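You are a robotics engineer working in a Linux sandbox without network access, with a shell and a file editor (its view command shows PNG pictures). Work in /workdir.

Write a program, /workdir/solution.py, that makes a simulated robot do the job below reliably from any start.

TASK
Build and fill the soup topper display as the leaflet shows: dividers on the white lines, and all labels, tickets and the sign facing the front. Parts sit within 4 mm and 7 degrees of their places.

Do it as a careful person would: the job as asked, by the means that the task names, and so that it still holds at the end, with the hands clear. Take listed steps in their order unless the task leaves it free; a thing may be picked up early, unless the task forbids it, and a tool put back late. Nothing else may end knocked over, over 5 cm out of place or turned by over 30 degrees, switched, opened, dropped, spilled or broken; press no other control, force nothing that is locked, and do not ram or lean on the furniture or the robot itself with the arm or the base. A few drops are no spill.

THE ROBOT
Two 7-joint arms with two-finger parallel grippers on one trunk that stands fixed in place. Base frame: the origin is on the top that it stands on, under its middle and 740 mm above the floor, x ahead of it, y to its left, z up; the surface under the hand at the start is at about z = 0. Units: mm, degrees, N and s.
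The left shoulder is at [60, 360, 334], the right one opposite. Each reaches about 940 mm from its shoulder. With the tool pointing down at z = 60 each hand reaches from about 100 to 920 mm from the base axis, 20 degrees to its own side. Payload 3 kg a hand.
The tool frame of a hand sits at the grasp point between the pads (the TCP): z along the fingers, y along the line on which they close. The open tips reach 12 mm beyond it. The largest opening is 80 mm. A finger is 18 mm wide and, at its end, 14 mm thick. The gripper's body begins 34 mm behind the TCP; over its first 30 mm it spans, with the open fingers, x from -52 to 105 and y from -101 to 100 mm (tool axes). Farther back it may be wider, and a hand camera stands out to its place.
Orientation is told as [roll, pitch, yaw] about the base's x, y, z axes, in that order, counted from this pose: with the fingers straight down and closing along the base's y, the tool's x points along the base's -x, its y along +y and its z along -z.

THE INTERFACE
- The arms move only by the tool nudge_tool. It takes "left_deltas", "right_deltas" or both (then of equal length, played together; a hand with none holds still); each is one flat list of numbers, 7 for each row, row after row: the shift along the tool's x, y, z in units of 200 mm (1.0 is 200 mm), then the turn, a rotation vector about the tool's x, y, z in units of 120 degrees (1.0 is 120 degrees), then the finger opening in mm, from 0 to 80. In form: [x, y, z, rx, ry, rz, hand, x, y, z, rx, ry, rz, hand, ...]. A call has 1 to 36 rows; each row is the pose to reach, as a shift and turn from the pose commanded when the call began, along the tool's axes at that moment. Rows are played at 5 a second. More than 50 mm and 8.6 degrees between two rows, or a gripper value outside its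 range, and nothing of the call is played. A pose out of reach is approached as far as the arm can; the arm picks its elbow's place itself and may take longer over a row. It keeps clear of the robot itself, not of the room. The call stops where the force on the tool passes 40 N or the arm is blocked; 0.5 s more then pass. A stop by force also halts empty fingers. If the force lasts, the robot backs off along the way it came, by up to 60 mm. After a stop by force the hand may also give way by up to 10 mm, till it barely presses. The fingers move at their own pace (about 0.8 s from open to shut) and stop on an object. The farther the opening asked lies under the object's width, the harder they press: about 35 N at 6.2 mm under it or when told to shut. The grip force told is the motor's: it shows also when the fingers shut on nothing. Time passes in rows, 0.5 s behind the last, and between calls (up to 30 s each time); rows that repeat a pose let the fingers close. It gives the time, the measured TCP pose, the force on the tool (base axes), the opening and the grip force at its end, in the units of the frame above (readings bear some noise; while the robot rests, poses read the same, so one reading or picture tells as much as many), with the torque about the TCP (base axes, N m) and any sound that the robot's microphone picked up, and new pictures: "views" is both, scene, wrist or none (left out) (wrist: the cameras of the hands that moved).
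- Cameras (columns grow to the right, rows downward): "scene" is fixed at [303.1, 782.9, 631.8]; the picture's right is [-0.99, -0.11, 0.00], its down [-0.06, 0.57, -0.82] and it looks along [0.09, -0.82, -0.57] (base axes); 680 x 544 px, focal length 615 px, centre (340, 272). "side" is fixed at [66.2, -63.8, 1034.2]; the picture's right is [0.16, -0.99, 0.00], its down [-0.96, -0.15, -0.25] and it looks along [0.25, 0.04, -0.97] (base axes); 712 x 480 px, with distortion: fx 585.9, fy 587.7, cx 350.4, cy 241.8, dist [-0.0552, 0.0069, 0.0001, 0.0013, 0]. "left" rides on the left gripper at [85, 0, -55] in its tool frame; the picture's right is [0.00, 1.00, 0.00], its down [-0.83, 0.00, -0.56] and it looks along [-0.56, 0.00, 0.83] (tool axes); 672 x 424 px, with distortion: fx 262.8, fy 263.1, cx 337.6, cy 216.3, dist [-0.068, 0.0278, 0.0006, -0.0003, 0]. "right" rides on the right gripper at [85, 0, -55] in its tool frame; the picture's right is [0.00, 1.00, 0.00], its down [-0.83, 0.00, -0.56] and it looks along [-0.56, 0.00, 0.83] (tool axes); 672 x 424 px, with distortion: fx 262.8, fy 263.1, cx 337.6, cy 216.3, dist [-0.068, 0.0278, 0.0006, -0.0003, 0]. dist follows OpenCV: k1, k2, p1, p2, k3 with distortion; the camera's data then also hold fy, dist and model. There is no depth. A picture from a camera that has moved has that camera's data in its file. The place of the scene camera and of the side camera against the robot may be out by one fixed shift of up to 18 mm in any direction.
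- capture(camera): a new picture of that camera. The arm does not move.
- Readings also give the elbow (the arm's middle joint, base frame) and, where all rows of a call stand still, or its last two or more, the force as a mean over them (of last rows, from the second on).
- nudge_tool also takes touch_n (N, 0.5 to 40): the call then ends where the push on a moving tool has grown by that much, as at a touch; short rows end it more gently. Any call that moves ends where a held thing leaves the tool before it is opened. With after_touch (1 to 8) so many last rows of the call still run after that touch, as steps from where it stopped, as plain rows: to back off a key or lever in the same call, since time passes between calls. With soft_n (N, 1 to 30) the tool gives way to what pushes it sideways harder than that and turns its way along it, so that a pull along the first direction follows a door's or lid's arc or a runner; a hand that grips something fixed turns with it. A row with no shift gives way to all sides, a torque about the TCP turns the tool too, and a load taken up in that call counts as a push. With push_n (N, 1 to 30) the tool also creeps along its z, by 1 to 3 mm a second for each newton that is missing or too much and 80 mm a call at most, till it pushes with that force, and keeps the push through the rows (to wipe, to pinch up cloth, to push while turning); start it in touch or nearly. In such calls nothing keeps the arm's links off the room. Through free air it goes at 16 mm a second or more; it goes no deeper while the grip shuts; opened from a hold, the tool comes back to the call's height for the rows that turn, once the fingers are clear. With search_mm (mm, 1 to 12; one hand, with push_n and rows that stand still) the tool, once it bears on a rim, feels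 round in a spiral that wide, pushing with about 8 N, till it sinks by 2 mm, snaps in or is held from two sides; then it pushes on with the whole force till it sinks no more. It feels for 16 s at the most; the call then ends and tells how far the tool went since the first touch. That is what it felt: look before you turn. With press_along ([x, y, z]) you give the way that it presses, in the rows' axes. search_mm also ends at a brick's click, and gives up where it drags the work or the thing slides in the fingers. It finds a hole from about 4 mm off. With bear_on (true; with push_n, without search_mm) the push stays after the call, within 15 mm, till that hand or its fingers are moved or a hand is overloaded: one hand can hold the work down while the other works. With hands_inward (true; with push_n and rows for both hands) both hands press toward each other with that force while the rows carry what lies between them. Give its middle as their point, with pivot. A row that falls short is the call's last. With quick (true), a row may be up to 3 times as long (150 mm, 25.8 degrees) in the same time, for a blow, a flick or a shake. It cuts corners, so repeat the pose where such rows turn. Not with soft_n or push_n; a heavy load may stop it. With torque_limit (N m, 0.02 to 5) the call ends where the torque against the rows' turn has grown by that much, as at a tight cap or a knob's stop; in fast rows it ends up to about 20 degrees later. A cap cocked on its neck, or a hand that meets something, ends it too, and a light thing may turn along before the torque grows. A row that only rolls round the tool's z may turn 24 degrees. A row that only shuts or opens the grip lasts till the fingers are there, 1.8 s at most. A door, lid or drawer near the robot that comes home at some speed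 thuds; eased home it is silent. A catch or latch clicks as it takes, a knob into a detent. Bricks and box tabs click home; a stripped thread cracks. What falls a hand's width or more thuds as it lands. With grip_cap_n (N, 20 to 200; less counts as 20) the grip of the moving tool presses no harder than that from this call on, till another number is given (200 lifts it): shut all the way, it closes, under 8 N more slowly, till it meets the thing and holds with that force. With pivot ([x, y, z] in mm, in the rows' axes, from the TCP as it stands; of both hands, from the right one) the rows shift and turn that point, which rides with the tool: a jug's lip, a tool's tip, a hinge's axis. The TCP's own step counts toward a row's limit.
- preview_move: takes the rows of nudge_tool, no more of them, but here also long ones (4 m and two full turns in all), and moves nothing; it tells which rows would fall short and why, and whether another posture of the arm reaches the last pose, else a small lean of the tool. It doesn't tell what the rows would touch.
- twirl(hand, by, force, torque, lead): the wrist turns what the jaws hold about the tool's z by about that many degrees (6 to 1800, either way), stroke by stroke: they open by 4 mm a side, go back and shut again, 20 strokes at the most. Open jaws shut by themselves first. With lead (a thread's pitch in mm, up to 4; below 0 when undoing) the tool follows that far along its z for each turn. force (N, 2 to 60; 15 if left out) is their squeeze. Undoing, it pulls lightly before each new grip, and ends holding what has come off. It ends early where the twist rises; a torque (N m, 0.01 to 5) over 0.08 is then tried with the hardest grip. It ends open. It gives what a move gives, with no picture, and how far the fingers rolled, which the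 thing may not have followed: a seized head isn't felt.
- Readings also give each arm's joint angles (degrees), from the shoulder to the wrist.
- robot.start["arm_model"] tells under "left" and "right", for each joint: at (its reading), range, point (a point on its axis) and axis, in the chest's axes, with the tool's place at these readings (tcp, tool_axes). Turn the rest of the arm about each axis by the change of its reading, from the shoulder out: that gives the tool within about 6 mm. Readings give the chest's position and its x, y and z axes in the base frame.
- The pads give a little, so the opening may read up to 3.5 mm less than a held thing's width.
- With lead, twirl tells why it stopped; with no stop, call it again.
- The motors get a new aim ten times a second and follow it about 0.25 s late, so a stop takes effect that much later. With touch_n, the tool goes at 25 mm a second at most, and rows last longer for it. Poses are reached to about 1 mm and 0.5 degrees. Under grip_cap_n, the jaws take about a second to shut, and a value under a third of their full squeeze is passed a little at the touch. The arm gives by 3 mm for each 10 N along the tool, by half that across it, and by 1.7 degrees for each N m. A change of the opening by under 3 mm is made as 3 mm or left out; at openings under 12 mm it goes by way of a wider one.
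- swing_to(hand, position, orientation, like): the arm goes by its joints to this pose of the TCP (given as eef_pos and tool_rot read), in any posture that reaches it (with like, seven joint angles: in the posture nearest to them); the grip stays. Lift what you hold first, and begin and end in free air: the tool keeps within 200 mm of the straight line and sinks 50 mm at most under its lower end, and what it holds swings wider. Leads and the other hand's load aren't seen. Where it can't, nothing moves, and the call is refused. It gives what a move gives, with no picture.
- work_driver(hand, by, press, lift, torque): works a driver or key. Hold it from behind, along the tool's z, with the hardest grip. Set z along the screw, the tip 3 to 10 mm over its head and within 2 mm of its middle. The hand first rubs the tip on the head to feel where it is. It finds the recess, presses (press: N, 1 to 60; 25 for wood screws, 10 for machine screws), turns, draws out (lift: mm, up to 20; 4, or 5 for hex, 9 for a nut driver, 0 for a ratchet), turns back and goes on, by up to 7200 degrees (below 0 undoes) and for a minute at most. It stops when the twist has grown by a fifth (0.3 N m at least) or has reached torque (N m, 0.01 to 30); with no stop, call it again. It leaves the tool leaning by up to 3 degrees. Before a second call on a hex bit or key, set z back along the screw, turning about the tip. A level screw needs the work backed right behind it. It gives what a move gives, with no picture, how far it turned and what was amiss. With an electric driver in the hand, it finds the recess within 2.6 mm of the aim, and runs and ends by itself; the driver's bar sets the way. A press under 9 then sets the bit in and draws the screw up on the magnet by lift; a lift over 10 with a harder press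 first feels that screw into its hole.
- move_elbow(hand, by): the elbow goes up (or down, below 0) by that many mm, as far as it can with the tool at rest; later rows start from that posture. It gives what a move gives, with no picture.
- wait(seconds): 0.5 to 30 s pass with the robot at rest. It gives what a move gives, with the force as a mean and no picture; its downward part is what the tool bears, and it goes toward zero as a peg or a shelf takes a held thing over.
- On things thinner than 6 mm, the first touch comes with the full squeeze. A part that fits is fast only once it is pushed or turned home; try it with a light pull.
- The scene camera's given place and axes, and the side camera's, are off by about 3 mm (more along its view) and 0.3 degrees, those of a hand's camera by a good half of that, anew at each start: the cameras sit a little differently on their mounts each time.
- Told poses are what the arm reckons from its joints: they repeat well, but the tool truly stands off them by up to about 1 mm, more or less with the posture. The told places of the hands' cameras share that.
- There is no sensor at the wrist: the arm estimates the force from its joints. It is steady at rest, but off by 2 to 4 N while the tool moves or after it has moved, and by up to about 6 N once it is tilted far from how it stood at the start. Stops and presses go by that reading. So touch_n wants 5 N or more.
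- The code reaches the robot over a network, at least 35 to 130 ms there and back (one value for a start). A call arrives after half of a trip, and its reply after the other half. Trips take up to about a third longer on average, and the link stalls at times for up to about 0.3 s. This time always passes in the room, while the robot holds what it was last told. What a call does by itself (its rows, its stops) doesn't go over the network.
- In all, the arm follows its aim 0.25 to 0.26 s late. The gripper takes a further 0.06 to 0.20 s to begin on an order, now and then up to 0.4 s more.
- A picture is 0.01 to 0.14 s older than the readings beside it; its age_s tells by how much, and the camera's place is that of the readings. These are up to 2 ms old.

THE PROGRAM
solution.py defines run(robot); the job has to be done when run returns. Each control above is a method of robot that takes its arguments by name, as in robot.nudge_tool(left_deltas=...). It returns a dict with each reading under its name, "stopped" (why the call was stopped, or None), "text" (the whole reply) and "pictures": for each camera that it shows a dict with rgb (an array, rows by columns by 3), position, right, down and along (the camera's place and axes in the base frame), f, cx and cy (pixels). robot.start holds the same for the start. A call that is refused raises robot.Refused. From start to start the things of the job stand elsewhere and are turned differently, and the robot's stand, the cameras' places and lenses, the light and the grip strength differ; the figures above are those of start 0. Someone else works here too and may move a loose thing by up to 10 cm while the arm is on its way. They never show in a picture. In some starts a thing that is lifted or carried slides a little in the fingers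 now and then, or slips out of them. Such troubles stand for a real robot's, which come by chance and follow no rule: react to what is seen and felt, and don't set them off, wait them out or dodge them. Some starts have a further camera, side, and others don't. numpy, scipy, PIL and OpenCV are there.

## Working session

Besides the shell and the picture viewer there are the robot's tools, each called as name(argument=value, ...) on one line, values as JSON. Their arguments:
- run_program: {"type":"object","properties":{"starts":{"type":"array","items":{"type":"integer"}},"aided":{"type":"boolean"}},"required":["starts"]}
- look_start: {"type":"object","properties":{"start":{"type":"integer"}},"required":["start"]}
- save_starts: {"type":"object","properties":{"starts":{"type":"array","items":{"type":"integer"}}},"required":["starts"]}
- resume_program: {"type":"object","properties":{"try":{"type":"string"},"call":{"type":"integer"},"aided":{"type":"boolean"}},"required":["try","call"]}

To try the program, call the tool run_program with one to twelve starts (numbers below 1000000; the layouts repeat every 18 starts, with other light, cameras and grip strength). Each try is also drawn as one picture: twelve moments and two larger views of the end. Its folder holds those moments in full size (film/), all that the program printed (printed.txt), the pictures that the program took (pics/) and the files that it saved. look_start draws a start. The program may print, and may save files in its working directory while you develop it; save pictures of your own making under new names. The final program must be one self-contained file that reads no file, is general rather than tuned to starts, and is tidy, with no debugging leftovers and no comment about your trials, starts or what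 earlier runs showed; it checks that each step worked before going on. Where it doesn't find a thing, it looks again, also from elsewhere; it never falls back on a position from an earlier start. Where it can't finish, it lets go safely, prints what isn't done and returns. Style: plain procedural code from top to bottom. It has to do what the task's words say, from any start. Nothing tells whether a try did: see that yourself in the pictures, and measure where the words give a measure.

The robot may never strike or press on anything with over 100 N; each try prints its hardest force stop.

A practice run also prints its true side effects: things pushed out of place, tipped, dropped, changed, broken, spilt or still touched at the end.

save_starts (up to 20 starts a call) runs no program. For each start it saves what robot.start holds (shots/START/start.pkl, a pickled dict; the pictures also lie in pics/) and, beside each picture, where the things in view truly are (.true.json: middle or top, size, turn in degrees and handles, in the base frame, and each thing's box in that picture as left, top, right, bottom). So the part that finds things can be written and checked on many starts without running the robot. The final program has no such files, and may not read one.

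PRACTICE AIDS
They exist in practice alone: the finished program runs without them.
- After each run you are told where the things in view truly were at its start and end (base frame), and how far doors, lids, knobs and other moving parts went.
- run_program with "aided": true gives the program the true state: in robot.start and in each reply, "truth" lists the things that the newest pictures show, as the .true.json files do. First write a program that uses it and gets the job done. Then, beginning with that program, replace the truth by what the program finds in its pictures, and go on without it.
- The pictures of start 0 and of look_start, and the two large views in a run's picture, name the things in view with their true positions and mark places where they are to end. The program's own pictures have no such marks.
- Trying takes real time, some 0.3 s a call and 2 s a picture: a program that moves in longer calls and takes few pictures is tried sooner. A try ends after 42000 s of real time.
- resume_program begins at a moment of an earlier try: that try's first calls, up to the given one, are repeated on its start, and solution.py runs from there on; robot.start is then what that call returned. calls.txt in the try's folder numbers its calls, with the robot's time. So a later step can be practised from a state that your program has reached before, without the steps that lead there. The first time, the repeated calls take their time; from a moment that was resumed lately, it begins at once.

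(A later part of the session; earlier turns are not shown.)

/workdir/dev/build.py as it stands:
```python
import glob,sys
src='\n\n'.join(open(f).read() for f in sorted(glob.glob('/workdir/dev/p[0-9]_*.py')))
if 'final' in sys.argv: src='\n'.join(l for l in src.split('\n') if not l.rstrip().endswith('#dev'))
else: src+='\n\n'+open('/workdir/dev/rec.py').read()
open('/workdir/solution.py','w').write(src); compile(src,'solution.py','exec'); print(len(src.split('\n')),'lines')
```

```bash
cd /workdir && python3 dev/build.py && wc -l dev/p*.py && cat dev/p0_head.py dev/p1_geom.py dev/p2_shapes.py
```

```text
1518 lines
   24 dev/p0_head.py
  106 dev/p1_geom.py
  146 dev/p2_shapes.py
  101 dev/p3_move.py
  307 dev/p4_see.py
  121 dev/p5_room.py
  272 dev/p6_find.py
  133 dev/p7_plan.py
  235 dev/p8_do.py
    8 dev/posture.py
 1453 total
"""Build and fill the soup topper display.

Everything is found with the hand cameras by fitting solid models to the pictures. Each part is
looked at before it is gripped, measured in the fingers and against the base before it is set in,
and checked once it is let go. Units are mm, degrees and N. A thing's own frame has its origin
under its middle, z up and its front towards -x.
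"""
from types import SimpleNamespace

import cv2
import numpy as np
from scipy.ndimage import gaussian_filter1d, maximum_filter1d
from scipy.optimize import least_squares, linear_sum_assignment
from scipy.spatial import cKDTree
from scipy.spatial.transform import Rotation


class Record(SimpleNamespace):
    """Named fields; two records are equal only if they are the same one."""
    __eq__, __ne__, __hash__ = object.__eq__, object.__ne__, object.__hash__


class Setback(Exception):
    """A step went wrong; the program looks at things anew and tries again."""
# ---------------------------------------------------------------- geometry

def frame(position=(0, 0, 0), angles=(0, 0, 0)):
    """4x4 pose from a position and roll, pitch, yaw; also for arrays of them."""
    angles = np.asarray(angles, float)
    shape = np.broadcast_shapes(np.shape(position), angles.shape)[:-1]
    pose = np.tile(np.eye(4), (*shape, 1, 1))
    pose[..., :3, :3] = Rotation.from_euler("xyz", angles, degrees=True).as_matrix()
    pose[..., :3, 3] = position
    return pose


def apply(pose, points):
    return np.asarray(points, float) @ pose[:3, :3].T + pose[:3, 3]


def raised(pose, height):
    return frame((0, 0, height)) @ pose


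def level(pose):
    """The pose set flat on the bench."""
    return frame((*pose[:2, 3], 0), (0, 0, np.degrees(np.arctan2(pose[1, 0], pose[0, 0]))))


def gap(a, b):
    """Distance and angle between two poses."""
    cosine = (np.sum(a[:3, :3] * b[:3, :3]) - 1) / 2
    return float(np.linalg.norm(a[:3, 3] - b[:3, 3])), float(np.degrees(np.arccos(np.clip(cosine, -1, 1))))


def wrap(angle):
    return (angle + 180.0) % 360.0 - 180.0


def unit(vectors):
    return vectors / np.maximum(np.linalg.norm(vectors, axis=-1, keepdims=True), 1e-9)


def span(middle, width):
    return middle - width / 2, middle + width / 2


def grid(*axes):
    return np.stack(np.meshgrid(*axes, indexing="ij"), -1).reshape(-1, len(axes)).astype(float)


def every_face(centre, normal):
    return True


def top_face(centre, normal):
    return normal[2] > 0.9


def no_face(centre, normal):
    return False


def loft(rings, lit=no_face, tint=(0, 0, 0), step=4.0):
    """A convex solid through stacked rings of corners, with sample points on its edges and faces.

    lit(centre, normal) tells which faces stand out, and tint is the mix of red, green and blue
    in which they are brighter than what lies around them. A row of edges holds a point, the
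    edge's direction, the normals of its two faces, whether these are lit, the tint and a weight.
    A row of spots holds a point, its normal, its area and whether it is lit."""
    rings = np.asarray(rings, float)
    count = rings.shape[1]
    corners = rings.reshape(-1, 3)
    faces = [list(range(count))[::-1], list(range(len(corners) - count, len(corners)))]
    for k in range(0, len(corners) - count, count):
        faces += [[k + i, k + (i + 1) % count, k + count + (i + 1) % count, k + count + i] for i in range(count)]
    centres = np.array([corners[face].mean(0) for face in faces])
    normals = unit(np.array([np.cross(corners[face], corners[np.roll(face, -1)]).sum(0) for face in faces]))
    shown = [bool(lit(centre, normal)) for centre, normal in zip(centres, normals)]
    owner = {(face[i - 1], face[i]): k for k, face in enumerate(faces) for i in range(len(face))}
    edges, spots = [], []
    for (i, j), a in owner.items():
        b = owner[(j, i)]
        if i < j:
            along = corners[j] - corners[i]
            n = max(1, int(np.linalg.norm(along) / step + 0.5))
            shares = (0.35, 0.45, 0.55, 0.65) if count == 4 and n == 1 else (np.arange(n) + 0.5) / n
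            edges += [[*(corners[i] + along * share), *unit(along), *normals[a], *normals[b],
                       shown[a], shown[b], *tint, len(shares) ** -0.5] for share in shares]
    for face, centre, normal, show in zip(faces, centres, normals, shown):
        quads = [corners[face]] if len(face) == 4 else [
            np.array([centre, centre, corners[face[i - 1]], corners[face[i]]]) for i in range(len(face))]
        for a, b, c, d in quads:
            area = np.linalg.norm(np.cross(c - a, d - b)) / 2
            nu, nv = [max(1, int(np.linalg.norm(side) / (2 * step) + 0.7)) for side in (c - d, d - a)]
            spots += [[*((a + (b - a) * u) * (1 - v) + (d + (c - d) * u) * v), *normal, area / (nu * nv), show]
                      for u in (np.arange(nu) + 0.5) / nu for v in (np.arange(nv) + 0.5) / nv]
    return Record(planes=np.c_[normals, (normals * centres).sum(1)], corners=corners,
                           edges=np.array(edges), spots=np.array(spots))


def box(xs, ys, zs, *looks, **options):
    (x0, x1), (y0, y1) = sorted(xs), sorted(ys)
    return loft([[(x0, y0, z), (x1, y0, z), (x1, y1, z), (x0, y1, z)] for z in zs], *looks, **options)


def lathe(profile, *looks, sides, **options):
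    turn = np.arange(sides) * 2 * np.pi / sides
    rings = [np.c_[r * np.cos(turn), r * np.sin(turn), np.full(sides, z)] for r, z in profile]
    return loft(rings, *looks, **options)
# ---------------------------------------------------------------- the things and their places

DOWN = np.diag([-1.0, 1.0, -1.0, 1.0])  # the tool with all three angles at zero

BRIGHT, DARK = (0.33, 0.33, 0.33), (-0.33, -0.33, -0.33)
TINT = {"red": (1, -0.5, -0.5), "yellow": (0, 1, -1), "green": (-1.3, 2, -0.7), "teal": (-2.5, 2.5, 0),
        "wood": (1, 0, -1), "white": (0, 0, 1), "paper": (3, 0, -2.7)}
HUES = {"red": (4, 13, 0.33), "yellow": (45, 10, 0.45), "green": (102, 28, 0.2), "teal": (146, 18, 0.14),
        "wood": (27, 8, 0.2)}  # hue, its leeway, least saturation

FLOOR = 12.0  # top of the base plate
LINES = (-72.0, -36.0, 24.0, 72.0)
LANES = {"green": -54.0, "yellow": -6.0, "red": 48.0}
TICKET_X, SIGN_X, PRODUCT_X, TEETH_X = -79.0, 75.0, 21.5, 43.0

BLOCK_TOP = 10.0
RAILS = (-63.0, -21.0, 21.0, 63.0)
HOLDERS = (-63.0, 0.0, 63.0)
HOLDER_X, STAND_X = -98.0, 98.0

BACK_WALL, RIGHT_WALL, LEFT_EDGE, FRONT_EDGE = 375.0, -600.0, 600.0, -400.0  # of the bench, from the base


def grips_at(point, bearings, width, cost=0.0, spare=12.0):
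    """Tool poses in a thing's frame: at one point, from the given bearings and at every pitch."""
    return [Record(pose=frame(point, (0, pitch, bearing)) @ DOWN, width=width, cost=cost, spare=spare)
            for bearing in bearings for pitch in range(-180, 180, 10)]


def model(colour, size, solids, grips=(), squeeze=200):
    """A kind of thing. Its first solid is the one that shows its colour."""
    edges = np.vstack([solid.edges for solid in solids])
    spots = np.random.default_rng(0).permutation(solids[0].spots[solids[0].spots[:, 7] > 0])
    spots[:, 6] *= max(1, len(spots) / 600)
    cloud = np.vstack([edges[:, :3]] + [np.r_[solid.corners, solid.spots[:, :3]] for solid in solids])
    cloud = cloud[np.unique(np.round(cloud / 3), axis=0, return_index=True)[1]]
    bounds = np.array([np.c_[solid.corners.min(0), solid.corners.max(0)].ravel() for solid in solids])
    return Record(colour=colour, size=np.array(size, float), middle=np.array([0, 0, size[2] / 2]),
                           solids=solids, bounds=bounds, cloud=cloud, spots=spots[:600],
                           edges=edges[edges[:, 12:14].any(1)], grips=grips, squeeze=squeeze)


def base_model():
    solids = [box((-90, 90), (-100, 100), (0, FLOOR), every_face, DARK, step=7)]
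    solids += [box((-40, 40), span(y, 3), (FLOOR - 0.1, FLOOR), top_face, BRIGHT, step=7) for y in LINES]
    for side in (1, -1):
        solids.append(box((side * 53.3, side * 57), (-94, 94), (FLOOR, 30.5), top_face, BRIGHT, step=7))
        solids += [box((side * TEETH_X, side * 53.3), span(y, 7), (FLOOR, 27.6), top_face, BRIGHT)
                   for y in range(-90, 91, 12)]
        solids.append(box(span(SIGN_X, 14.8), span(side * 60, 16.7), (FLOOR, 40.6), top_face, BRIGHT, step=3))
        solids.append(box(span(SIGN_X, 7.1), span(side * 60, 9.2), (40.5, 40.6), top_face, DARK, step=3))
    for y in LANES.values():
        solids.append(box(span(TICKET_X, 10.9), span(y, 39.7), (FLOOR, 23.4), top_face, BRIGHT))
        solids.append(box(span(TICKET_X, 4.4), span(y, 33.3), (23.3, 23.4), top_face, DARK))
    kind = model("dark", (180, 200, FLOOR), solids)
    x, z = np.abs(kind.edges[:, 0]), kind.edges[:, 2]
    kind.edges = kind.edges[~((x > 52) & (x < 54) & (z > 20))]  # where the teeth meet the walls
    return kind


def block_model():
    solids = [box((-115, 115), (-90, 90), (0, BLOCK_TOP), every_face, TINT["wood"], step=8)]
    solids += [box((-30, 30), span(y, 13), (BLOCK_TOP, 20)) for y in RAILS]
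    solids += [box(span(HOLDER_X, 12), span(y, 41), (BLOCK_TOP, 20)) for y in HOLDERS]
    solids += [box(span(STAND_X, 15), span(y, 17), (BLOCK_TOP, 36)) for y in (-60, 60)]
    return model("wood", (230, 180, BLOCK_TOP), solids)


def leaflet_model():
    rings = [[(x0, -210, z), (x1, -210, z), (x1, 210, z), (x0, 210, z)] for x0, x1, z in ((-96, 96, 0), (68, 76, 265))]
    return model("paper", (192, 420, 265), [loft(rings, lambda c, n: n[0] < -0.5, TINT["paper"], step=12)])


def divider_model():
    solids = [box((-52, 52), (-2, 2), (0, 38), every_face, TINT["white"])]
    grips = [grip for x in (0, -25, 25) for grip in grips_at((x, 0, 31), (0, 180), 4, abs(x))]
    return model("white", (104, 4, 38), solids, grips)


def ticket_model(colour):
    solid = box((-1.5, 1.5), (-16, 16), (0, 40), every_face, TINT[colour], step=2.5)
    grips = grips_at((0, 0, 35), (90, -90), 3) + grips_at((0, 0, 35), (0, 180), 32, 40, spare=8)
    return model(colour, (3, 32, 40), [solid], grips)


def sign_model():
    solids = [box((-3, 3), (-85, 85), (102, 146), every_face, TINT["teal"])]
    solids += [box((-3, 3), span(y, 8), (0, 102), every_face, BRIGHT) for y in (-60, 60)]
    grips = [grip for side in (1, -1) for grip in grips_at((0, side * 25, 134), (-90 * side,), 6, spare=24)]
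    return model("teal", (6, 170, 146), solids, grips)


def carton_model(colour, width, height):
    solid = box((-20, 20), span(0, width), (0, height), lambda c, n: n[0] < 0.5, TINT[colour])
    grips = grips_at((0, 0, height - 8), (0, 180), width, spare=14)
    grips += grips_at((0, 0, height - 8), (90, -90), 40, 15, spare=14)
    return model(colour, (40, width, height), [solid], grips, squeeze=20)


def bottle_model():
    def unlabelled(centre, normal):
        return not (16 < centre[2] < 63 and normal[0] < -np.cos(np.radians(67.5)))

    profile = [(18, 0), (20, 3), (20, 16), (20, 63), (20, 70), (15.3, 82), (11, 89)]
    body = lathe(profile, unlabelled, TINT["red"], sides=32, step=5)
    cap = lathe([(12.3, 89), (12.3, 106)], every_face, DARK, sides=24)
    body.spots = body.spots[body.spots[:, 2] < 82]  # the cap hides the neck
    grips = [grip for bearing in range(-180, 180, 20)  # the label's edge shows best from a little aside
             for grip in grips_at((0, 0, 105), (bearing,), 24.6, abs(abs(bearing) - 40) / 2, spare=14)]
    return model("red", (40, 40, 106), [body, cap], grips)


BASE, BLOCK, LEAFLET, DIVIDER, SIGN = base_model(), block_model(), leaflet_model(), divider_model(), sign_model()
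PLATE = model("dark", BASE.size, BASE.solids[:1])
TICKETS = {colour: ticket_model(colour) for colour in LANES}
HERB, CROUTON, BOTTLE = carton_model("green", 28, 62), carton_model("yellow", 52, 92), bottle_model()
PRODUCTS = {"herb carton": HERB, "crouton carton": CROUTON, "chili bottle": BOTTLE}
ARM_FOOT = model(None, (150, 150, 400), [lathe([(72, 0), (58, 80), (58, 400)], sides=20, step=8)])
MAST = model(None, (110, 110, 900), [lathe([(52, 0), (52, 45), (45, 105)], sides=16, step=8),
                                     box((-130, 45), (-36, 36), (50, 110), step=8),
                                     box((-90, -25), (-25, 25), (110, 900), step=12)])


def new_thing(name, kind, pose=None):
    """A thing on the bench. If the base or block carries it, on is that one and place its seat there.

    If a hand holds it, in_tool is its pose in that hand, and home tells where it was taken from.
    Its pose is None while it is lost."""
    return Record(name=name, kind=kind, pose=pose, last_pose=pose, on=None, place=None, home=None,
                  hand=None, in_tool=None, taken=None, grip=None, views=[])


def lose(thing):
    thing.pose, thing.on, thing.place, thing.hand, thing.views = None, None, None, None, []


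def put(cell, thing, pose):
    """Note a new pose of a thing, and of all that it carries."""
    for other in cell.things:
        if other.on is thing and other.pose is not None:
            put(cell, other, pose @ np.linalg.inv(thing.last_pose) @ other.pose)
    thing.pose = thing.last_pose = pose


def others(cell, *but):
    return [thing for thing in cell.things if thing.pose is not None and thing not in but]
```

```bash
cd /workdir && cat dev/p3_move.py dev/p4_see.py
```

```text
# ---------------------------------------------------------------- moving the arms

SIDE = {"left": 1, "right": -1}
OTHER = {"left": "right", "right": "left"}


def tool_at(station):
    """Tool pose of a station: x, y, z, roll, pitch and a yaw that is not wrapped."""
    return frame(station[:3], station[3:]) @ DOWN


def tool_now(cell, hand):
    return tool_at([*cell.readings[hand + "_eef_pos"], *cell.readings[hand + "_tool_rot"]])


def station_of(cell, hand, pose, roll_joint=-45.0):
    """The station of a tool pose whose yaw keeps the last joint nearest to the given angle."""
    angles = Rotation.from_matrix((pose @ DOWN)[:3, :3]).as_euler("xyz", degrees=True)
    outward = apply(pose, (0, 0, -200)) - cell.shoulder[hand]
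    middle = np.degrees(np.arctan2(outward[1], outward[0])) + SIDE[hand] * roll_joint
    return np.r_[pose[:3, 3], angles[:2], middle + wrap(angles[2] - middle)]


def station_now(cell, hand):
    return station_of(cell, hand, tool_now(cell, hand), cell.readings[hand + "_joint angles"][6])


def between(stations, step, turn):
    """Stations along a path, without its first, no farther apart than step and turn."""
    path = []
    for a, b in zip(stations, stations[1:]):
        change = np.subtract(b, a)
        count = int(max(np.linalg.norm(change[:3]) / step, np.linalg.norm(change[3:]) / turn)) + 1
        path += [a + change * (k + 1) / count for k in range(count)]
    return path


def rows_for(cell, hand, path):
    back = np.linalg.inv(tool_now(cell, hand))
    rows = []
    for station in path:
        local = back @ tool_at(station)
        turn = Rotation.from_matrix(local[:3, :3]).as_rotvec(degrees=True)
        rows += [*local[:3, 3] / 200, *turn / 120, cell.opening[hand]]
    return {hand + "_deltas": [float(value) for value in rows]}


def move(cell, hand, stations, step=40.0, **options):
    """Go through the stations; True if the hand got to the last one without a stop."""
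    cell.parked[hand] = False
    path = between([station_now(cell, hand), *stations], step, 7.5)
    path.append(path[-1])
    while path:
        count = len(path) if len(path) <= 22 else 20
        goal = tool_at(path[count - 1])
        leeway = 3 + 0.015 * gap(tool_now(cell, hand), goal)[0]
        cell.readings = cell.robot.nudge_tool(**rows_for(cell, hand, path[:count]), **options)
        follow_load(cell, hand)
        shift, turn = gap(tool_now(cell, hand), goal)
        if cell.readings["stopped"] or shift > leeway or turn > 2.5:
            log("   move ended", hand, shift, turn, path[count - 1], cell.readings[hand + "_joint angles"], cell.readings[hand + "_ft_force"])  #dev
            return False
        path = path[count:]
    return True


def held_by(cell, hand):
    return next((thing for thing in cell.things if thing.hand == hand), None)


def grips_well(cell, hand, grip):
    return max(0.6, grip.width - 5) < cell.readings[hand + "_grip_width"] < grip.width + 3


def follow_load(cell, hand):
    """Note where the hand has taken its load, and whether it still has it."""
    thing = held_by(cell, hand)
    if thing is not None:
        put(cell, thing, tool_now(cell, hand) @ thing.in_tool)
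        if not grips_well(cell, hand, thing.grip) or "left the tool" in (cell.readings["stopped"] or ""):
            log("SLIP", thing.name, thing.pose[:3, 3], "from", (thing.home[0].pose @ thing.home[1] if thing.home[0] else thing.home[1])[:3, 3])  #dev
            lose(thing)
            raise Setback("the " + thing.name + " left the fingers")


def set_fingers(cell, hand, opening, **options):
    """Open or shut the fingers on the spot; gives the opening that they end with."""
    cell.opening[hand] = float(np.clip(opening, 0, 80))
    rows = rows_for(cell, hand, [station_now(cell, hand)] * 3)
    cell.readings = cell.robot.nudge_tool(**rows, **options)
    return cell.readings[hand + "_grip_width"]


def in_reach(cell, hand, stations):
    path = between([station_now(cell, hand), *stations], 400.0, 60.0)
    try:
        text = cell.robot.preview_move(**rows_for(cell, hand, path))["text"]
    except cell.robot.Refused:
        return False
    if "fall short" in text: log("   preview:", len(path), text[:170])  #dev
    return "fall short" not in text
# ---------------------------------------------------------------- seeing

STANDING = (25, 25, 0.8, 0.2, 0.2, 20)  # how far x, y, z and the three angles may be from the guess
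LEANING = (10, 10, 0.8, 2.0, 2.0, 6)
FILL = {"wood": 15, "dark": 11, "paper": 31}  # pixels: print and small parts are closed over


def grey_of(rgb):
    """The colour that grey has in a picture, which is mostly bench."""
    pixels = rgb[::4, ::4].reshape(-1, 3) + 1.0
    return np.median(pixels / pixels.mean(1, keepdims=True), 0)


def finger_solids(opening):
    """The parts of the hand that its camera sees."""
    inner = opening / 2
    return [box((-x, x), (side * (inner + y0), side * (inner + y1)), zs, step=100)
            for x, y0, y1, zs in ((10, 0, 15, (-9, 12.5)), (11, 3, 22, (-22, -8)), (12, 8, 30, (-40, -20)))
            for side in (1, -1)] + [box((-16, 16), (-100, 100), (-70, -34), step=100)]


def told_camera(picture):
    camera = frame(picture["position"])
    camera[:3, :3] = Rotation.from_matrix(np.c_[picture["right"], picture["down"], picture["along"]]).as_matrix()
    return camera


def make_view(cell, hand, picture):
    told = told_camera(picture)
    grey = cell.grey.setdefault(hand, grey_of(picture["rgb"]))
    return Record(
        hand=hand, rgb=picture["rgb"], gain=np.float32(1 / (grey * np.median(picture["rgb"][::4, ::4]))),
        told=told, camera=told @ cell.correction[hand], tool=told @ np.linalg.inv(cell.mount[hand]),
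        lens=(picture["f"], picture.get("fy", picture["f"]), picture["cx"] - 0.5, picture["cy"] - 0.5),
        dist=picture.get("dist", (0,) * 5), fingers=finger_solids(cell.readings[hand + "_grip_width"]), evidence={})


def look(cell, hand):
    return make_view(cell, hand, cell.robot.capture(camera=hand)["pictures"][hand])


def project(view, points, camera=None):
    """Pixels of points in the base frame; points behind the camera land far outside."""
    camera = view.camera if camera is None else camera
    local = (points - camera[:3, 3]) @ camera[:3, :3]
    depth = np.maximum(local[..., 2], 1e-3)
    x, y = np.clip(local[..., 0] / depth, -3, 3), np.clip(local[..., 1] / depth, -3, 3)
    (fx, fy, cx, cy), (k1, k2, p1, p2, k3) = view.lens, view.dist
    r = x * x + y * y
    scale = np.maximum(1 + r * (k1 + r * (k2 + r * k3)), 0.7)
    x, y = x * scale + 2 * p1 * x * y + p2 * (r + 2 * x * x), y * scale + p1 * (r + 2 * y * y) + 2 * p2 * x * y
    return np.stack([fx * x + cx, fy * y + cy], -1)


def sample(image, pixels, method=cv2.INTER_LINEAR):
    pixels = np.asarray(pixels, np.float32)
    return cv2.remap(image, pixels[..., 0], pixels[..., 1], method)


def evidence(view, colour):
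    """For each pixel, from 0 to 1: how much it looks like the colour."""
    if colour not in view.evidence:
        rgb = cv2.GaussianBlur(view.rgb * view.gain, (0, 0), 2.0 if colour == "paper" else 0.8)
        hue, saturation, value = cv2.split(cv2.cvtColor(rgb, cv2.COLOR_RGB2HSV))
        if colour in HUES:
            middle, leeway, least = HUES[colour]
            terms = [(leeway - np.abs(wrap(hue - middle))) / 4, (saturation - least) / 0.1, (value - 0.12) / 0.08]
        elif colour == "paper":
            warmth = (rgb[..., 0] - rgb[..., 2]) / (value + 0.01)
            terms = [(warmth - 0.035) / 0.03, (0.16 - saturation) / 0.05, (value - 0.7) / 0.2]
        elif colour == "dark":
            around = cv2.morphologyEx(value, cv2.MORPH_CLOSE, np.ones((45, 45)))
            terms = [(0.72 - value / (around + 0.01)) / 0.2, (0.85 - value) / 0.2, (0.25 - saturation) / 0.1]
        else:
            around = cv2.blur(rgb[..., 2], (81, 81))
            terms = [(rgb[..., 2] / (around + 0.01) - 1.12) / 0.15, (0.22 - saturation) / 0.1]
        found = np.uint8(255 * np.prod(np.clip(np.array(terms) + 0.5, 0, 1), 0))
        filled = cv2.getStructuringElement(cv2.MORPH_ELLIPSE, (FILL.get(colour, 1),) * 2)
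        view.evidence[colour] = cv2.morphologyEx(found, cv2.MORPH_CLOSE, filled)
    return view.evidence[colour] / np.float32(255)


def open_area(cell, view, thing, place):
    """1 where the picture can tell about a thing at that place, 0 where something else is in the way."""
    area = np.ones(view.rgb.shape[:2], np.float32)
    area[-24:] = 0
    eye = view.camera[:3, 3]
    covers = [(view.fingers, view.tool)]
    for other in others(cell, thing, cell.base, cell.block, cell.leaflet):
        nearer = np.linalg.norm(apply(other.pose, other.kind.middle) - eye) < np.linalg.norm(place - eye)
        if nearer or other.kind.colour == thing.kind.colour or other.on is thing:
            covers.append((other.kind.solids, other.pose))
    for solids, pose in covers:
        for solid in solids:
            corners = apply(pose, solid.corners)
            if np.min((corners - eye) @ view.camera[:3, 2]) > 5:
                hull = cv2.convexHull(np.int32(np.round(project(view, corners))))
                cv2.fillConvexPoly(area, hull, 0)
                cv2.polylines(area, [hull], True, 0, 3)
    return area


def coverage(views, images, kind, poses):
    """For each pose, the sum of the images over the pixels that the thing's colour would cover."""
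    spots = kind.spots
    turned = poses[:, :3, :3].transpose(0, 2, 1)
    points, normals = spots[:, :3] @ turned + poses[:, None, :3, 3], spots[:, 3:6] @ turned
    total = np.zeros(len(poses))
    for view, image in zip(views, images):
        rays = view.camera[:3, 3] - points
        facing = np.maximum((rays * normals).sum(-1), 0) / np.linalg.norm(rays, axis=-1) ** 3
        total += (sample(image, project(view, points)) * facing) @ spots[:, 6] * view.lens[0] ** 2
    return total


def votes(cell, views, thing, place):
    """Images that are 1 on the thing's colour, -1 beside it, and 0 where nothing can be told."""
    return [(2 * evidence(view, thing.kind.colour) - 1) * open_area(cell, view, thing, place) for view in views]


def colour_match(cell, views, thing, pose):
    """The share of the thing's pixels that have its colour, and how many pixels can be seen."""
    areas = [open_area(cell, view, thing, apply(pose, thing.kind.middle)) for view in views]
    found = [evidence(view, thing.kind.colour) * area for view, area in zip(views, areas)]
    seen = coverage(views, areas, thing.kind, pose[None])[0]
    return coverage(views, found, thing.kind, pose[None])[0] / max(seen, 1.0), seen


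def climb(views, images, kind, pose, anchor, steps, rounds=3):
    """Shift and turn a pose about the anchor's axes, in ever finer steps, to the best coverage."""
    moves = grid(*[(0, -step, step) if step else (0,) for step in steps])
    for _ in range(rounds):
        for _ in range(8):
            shifts = frame(moves[:, :3], moves[:, 3:])
            poses = anchor @ shifts @ np.linalg.inv(anchor) @ pose
            scores = coverage(views, images, kind, poses)
            best = int(np.argmax(scores))
            pose, anchor = poses[best], anchor @ shifts[best]
            if best == 0:
                break
        moves = moves / 2
    return scores[best], pose


def best_turn(views, images, kind, pose):
    """The best of all turns of a thing about the vertical, each shifted to where it fits best."""
    for step in (max(8, kind.size.max() / 10), 3):
        centre = frame(apply(pose, kind.middle))
        moves = grid((0, -step, step), (0, -step, step), (0,), (0,), (0,), np.arange(0, 360, 15))
        poses = centre @ frame(moves[:, :3], moves[:, 3:]) @ np.linalg.inv(centre) @ pose
        pose = poses[np.argmax(coverage(views, images, kind, poses))]
        score, pose = climb(views, images, kind, pose, frame(apply(pose, kind.middle)), (step, step, 0, 0, 0, 8), 2)
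    return score, pose


def likely_places(cell, views, thing, height, region, count):
    """The places in a region (least and most x and y) where the thing's colour gathers."""
    xs, ys = np.arange(*region[0], 5.0), np.arange(*region[1], 5.0)
    points = grid(xs, ys, (height,)).reshape(len(xs), len(ys), 3)
    found, seen = 0, 0
    for view in views:
        area, pixels = open_area(cell, view, thing, view.camera[:3, 3]), project(view, points)
        found = found + sample(evidence(view, thing.kind.colour) * area, pixels)
        seen = seen + sample(area, pixels)
    share = cv2.GaussianBlur(np.float32(found / (seen + 0.5)), (0, 0), np.median(thing.kind.size) / 20)
    peaks = np.argwhere((share >= cv2.dilate(share, np.ones((7, 7)))) & (share > 0.08))
    return [points[i, j] for i, j in sorted(peaks, key=lambda p: -share[p[0], p[1]])[:count]]


def hidden(eye, points, solids, pose, grow):
    """Which points lie behind one of the solids, as seen from the eye."""
    eye, rays = (eye - pose[:3, 3]) @ pose[:3, :3], (points - eye) @ pose[:3, :3]
    covered = np.zeros(len(points), bool)
    for solid in solids:
        normals = solid.planes[:, :3]
        rate = rays @ normals.T
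        rate[np.abs(rate) < 1e-9] = 1e-9
        reach = (solid.planes[:, 3] + grow - normals @ eye) / rate
        covered |= np.where(rate < 0, reach, 0).max(1) < np.minimum(np.where(rate > 0, reach, 1).min(1), 1)
    return covered


def outline(cell, view, thing, pose):
    """The edge points of a thing that the view can show, each with its lit side to the left.

    Of a held thing, which is close to the camera, the creases between its faces count too."""
    edges, eye = thing.kind.edges, view.camera[:3, 3]
    points = apply(pose, edges[:, :3])
    rays = unit(eye - points) @ pose[:3, :3]
    first = ((edges[:, 6:9] * rays).sum(1) > 0.02) & (edges[:, 12] > 0)
    second = ((edges[:, 9:12] * rays).sum(1) > 0.02) & (edges[:, 13] > 0)
    pixels = project(view, points)
    height, width = view.rgb.shape[:2]
    crease = first & second & ((edges[:, 6:9] * edges[:, 9:12]).sum(1) < 0.5) & (thing.hand is not None)
    keep = ((first != second) | crease) & (pixels > 6).all(1) & (pixels < (width - 6, height - 8)).all(1)
    edges = edges.copy()
    upper = edges[:, 9:12] @ pose[2, :3] > edges[:, 6:9] @ pose[2, :3]
    edges[np.where(crease, upper, second), 3:6] *= -1
    covers = [(thing.kind.solids, pose, -0.5), (view.fingers, view.tool, 0.5)]
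    covers += [(other.kind.solids, other.pose, 1.2) for other in others(cell, thing)]
    for solids, place, grow in covers:
        keep[keep] = ~hidden(eye, points[keep], solids, place, grow)
    return edges[keep]


def edge_normals(view, edges, pose):
    points = apply(pose, edges[:, :3])
    pixels = project(view, points)
    along = unit(project(view, points + 0.1 * edges[:, 3:6] @ pose[:3, :3].T) - pixels)
    return pixels, along, np.c_[-along[:, 1], along[:, 0]]


def edge_slopes(view, edges, pose, offsets):
    """How steeply the tint falls off at each offset, in steps of half a pixel, across each edge point."""
    pixels, along, normal = edge_normals(view, edges, pose)
    lines = pixels[:, None] + normal[:, None] * offsets[None, :, None]
    image = view.rgb * view.gain
    profile = sum(sample(image, lines + k * along[:, None], cv2.INTER_CUBIC) for k in (-1, 0, 1)) / 3
    return pixels, normal, -2 * gaussian_filter1d((profile * edges[:, None, 14:17]).sum(-1), 1.2, axis=1, order=1)


def edge_weights(slope):
    """From 0 to 1: how much of an edge a slope is; one that is darker on its lit side counts half."""
    return np.clip(slope / 0.1, 0, 1) + np.clip(-slope / 0.2, 0, 0.5)


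def find_edges(view, edges, pose, reach, either=False):
    """Search across each edge point; gives the pixels found, the normals there and their weights.

    With either, edges that are darker on their lit side are found too."""
    offsets = np.arange(-reach - 2.5, reach + 2.51, 0.5)
    pixels, normal, slope = edge_slopes(view, edges, pose, offsets)
    size = np.maximum(slope, -0.5 * slope) if either else slope
    peaks = np.where(size >= maximum_filter1d(size, 3, axis=1), size, 0)
    best = (peaks * np.exp(-0.5 * (offsets / reach) ** 2))[:, 4:-4].argmax(1) + 4
    rows = np.arange(len(edges))
    before, peak, after = size[rows, best - 1], peaks[rows, best], size[rows, best + 1]
    offset = offsets[best] + np.clip(0.25 * (before - after) / np.minimum(before - 2 * peak + after, -1e-6), -0.3, 0.3)
    return pixels + normal * offset[:, None], normal, np.where(peak > 0.025, edge_weights(slope[rows, best]), 0)


def fit(cell, views, thing, guess, spread, anchor=None, reaches=(6, 4, 2.5, 1.5, 1.5), start=np.zeros(6)):
    """Fit a thing's edges to the pictures; gives its pose and the share of its edges that were found.

    spread tells how far it may be from the guess, along and about the axes of the anchor.
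    A seventh unknown is by how many pixels blur makes the lit faces swell."""
    anchor = frame(guess[:3, 3]) if anchor is None else anchor
    local = np.linalg.inv(anchor) @ guess
    state, prior, support = np.r_[start, 0.0], 1 / np.square([*spread, 0.5]), 0.0
    for k, reach in enumerate(reaches):
        trials = state[:6] + np.r_[np.zeros((1, 6)), 0.01 * np.eye(6)]
        trials = anchor @ frame(trials[:, :3], trials[:, 3:]) @ local
        if k % 2 == 0:
            outlines = [(view, outline(cell, view, thing, trials[0])) for view in views]
            outlines = [(view, edges) for view, edges in outlines if len(edges)]
        if sum(len(edges) for _, edges in outlines) < 6:
            return guess, 0.0
        errors, weights = [], []
        for view, edges in outlines:
            pixels, normal, weight = find_edges(view, edges, trials[0], reach, thing.hand is not None)
            errors.append([((project(view, apply(trial, edges[:, :3])) - pixels) * normal).sum(1) for trial in trials])
            weights.append(weight)
        errors, weights = np.hstack(errors), np.concatenate(weights)
        slopes = np.c_[(errors[1:] - errors[0]).T / 0.01, np.ones(len(weights))]
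        errors, step = errors[0] + state[6], np.zeros(7)
        for scale in (reach, reach / 2, reach / 4, reach / 4):
            trust = weights / (1 + ((errors + slopes @ step) / scale) ** 2) / 0.5 ** 2
            step = -np.linalg.solve(slopes.T * trust @ slopes + np.diag(prior), slopes.T * trust @ errors + prior * state)
        state += step
        worth = np.concatenate([edges[:, 17] for _, edges in outlines])
        support = (worth * np.minimum(1.2 * weights, 1)) @ (np.abs(errors + slopes @ step) < 1) / worth.sum()
    fit.swell = state[6]  #dev
    return anchor @ frame(state[:3], state[3:6]) @ local, support


def best_shifts(cell, view, thing, guess, anchor, axes):
    """For a grid of shifts and turns about the anchor's axes: how well the edges then meet the picture's."""
    edges, offsets, moves = outline(cell, view, thing, guess), np.arange(-60, 60.1, 0.5), grid(*axes)
    if len(edges) < 6:
        return moves[:1]
    pixels, normal, slope = edge_slopes(view, edges, guess, offsets)
    strength = gaussian_filter1d(edge_weights(slope), 2.5, axis=1) * edges[:, 17:18]
    poses = anchor @ frame(moves[:, :3], moves[:, 3:]) @ np.linalg.inv(anchor) @ guess
    moved = project(view, edges[:, :3] @ poses[:, :3, :3].transpose(0, 2, 1) + poses[:, None, :3, 3])
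    index = np.clip(np.round(2 * (((moved - pixels) * normal).sum(-1) - offsets[0])), 0, len(offsets) - 1)
    scores = strength[np.arange(len(edges)), index.astype(int)].sum(1)
    best = []
    for _ in range(3):
        best.append(moves[np.argmax(scores)])
        scores[np.linalg.norm(moves - best[-1], axis=1) < 3] = 0
    return best


def search(cell, views, thing, region, rests=(np.eye(4),), count=4):
    """The pose on the bench, in one of the ways it may rest, that explains the pictures best."""
    best = (0.0, None)
    for rest in rests:
        height = np.average(apply(rest, thing.kind.spots[:, :3])[:, 2], weights=thing.kind.spots[:, 6])
        for place in likely_places(cell, views, thing, height, region, count):
            images = votes(cell, views, thing, place)
            pose = frame((*place[:2], 0)) @ rest
            if thing.kind is LEAFLET:
                found = climb(views, images, thing.kind, pose, frame(place), (30, 30, 0, 0, 0, 6), 4)
            else:
                found = best_turn(views, images, thing.kind, pose)
            best = max(best, found, key=lambda pair: pair[0])
    return best[1]
```

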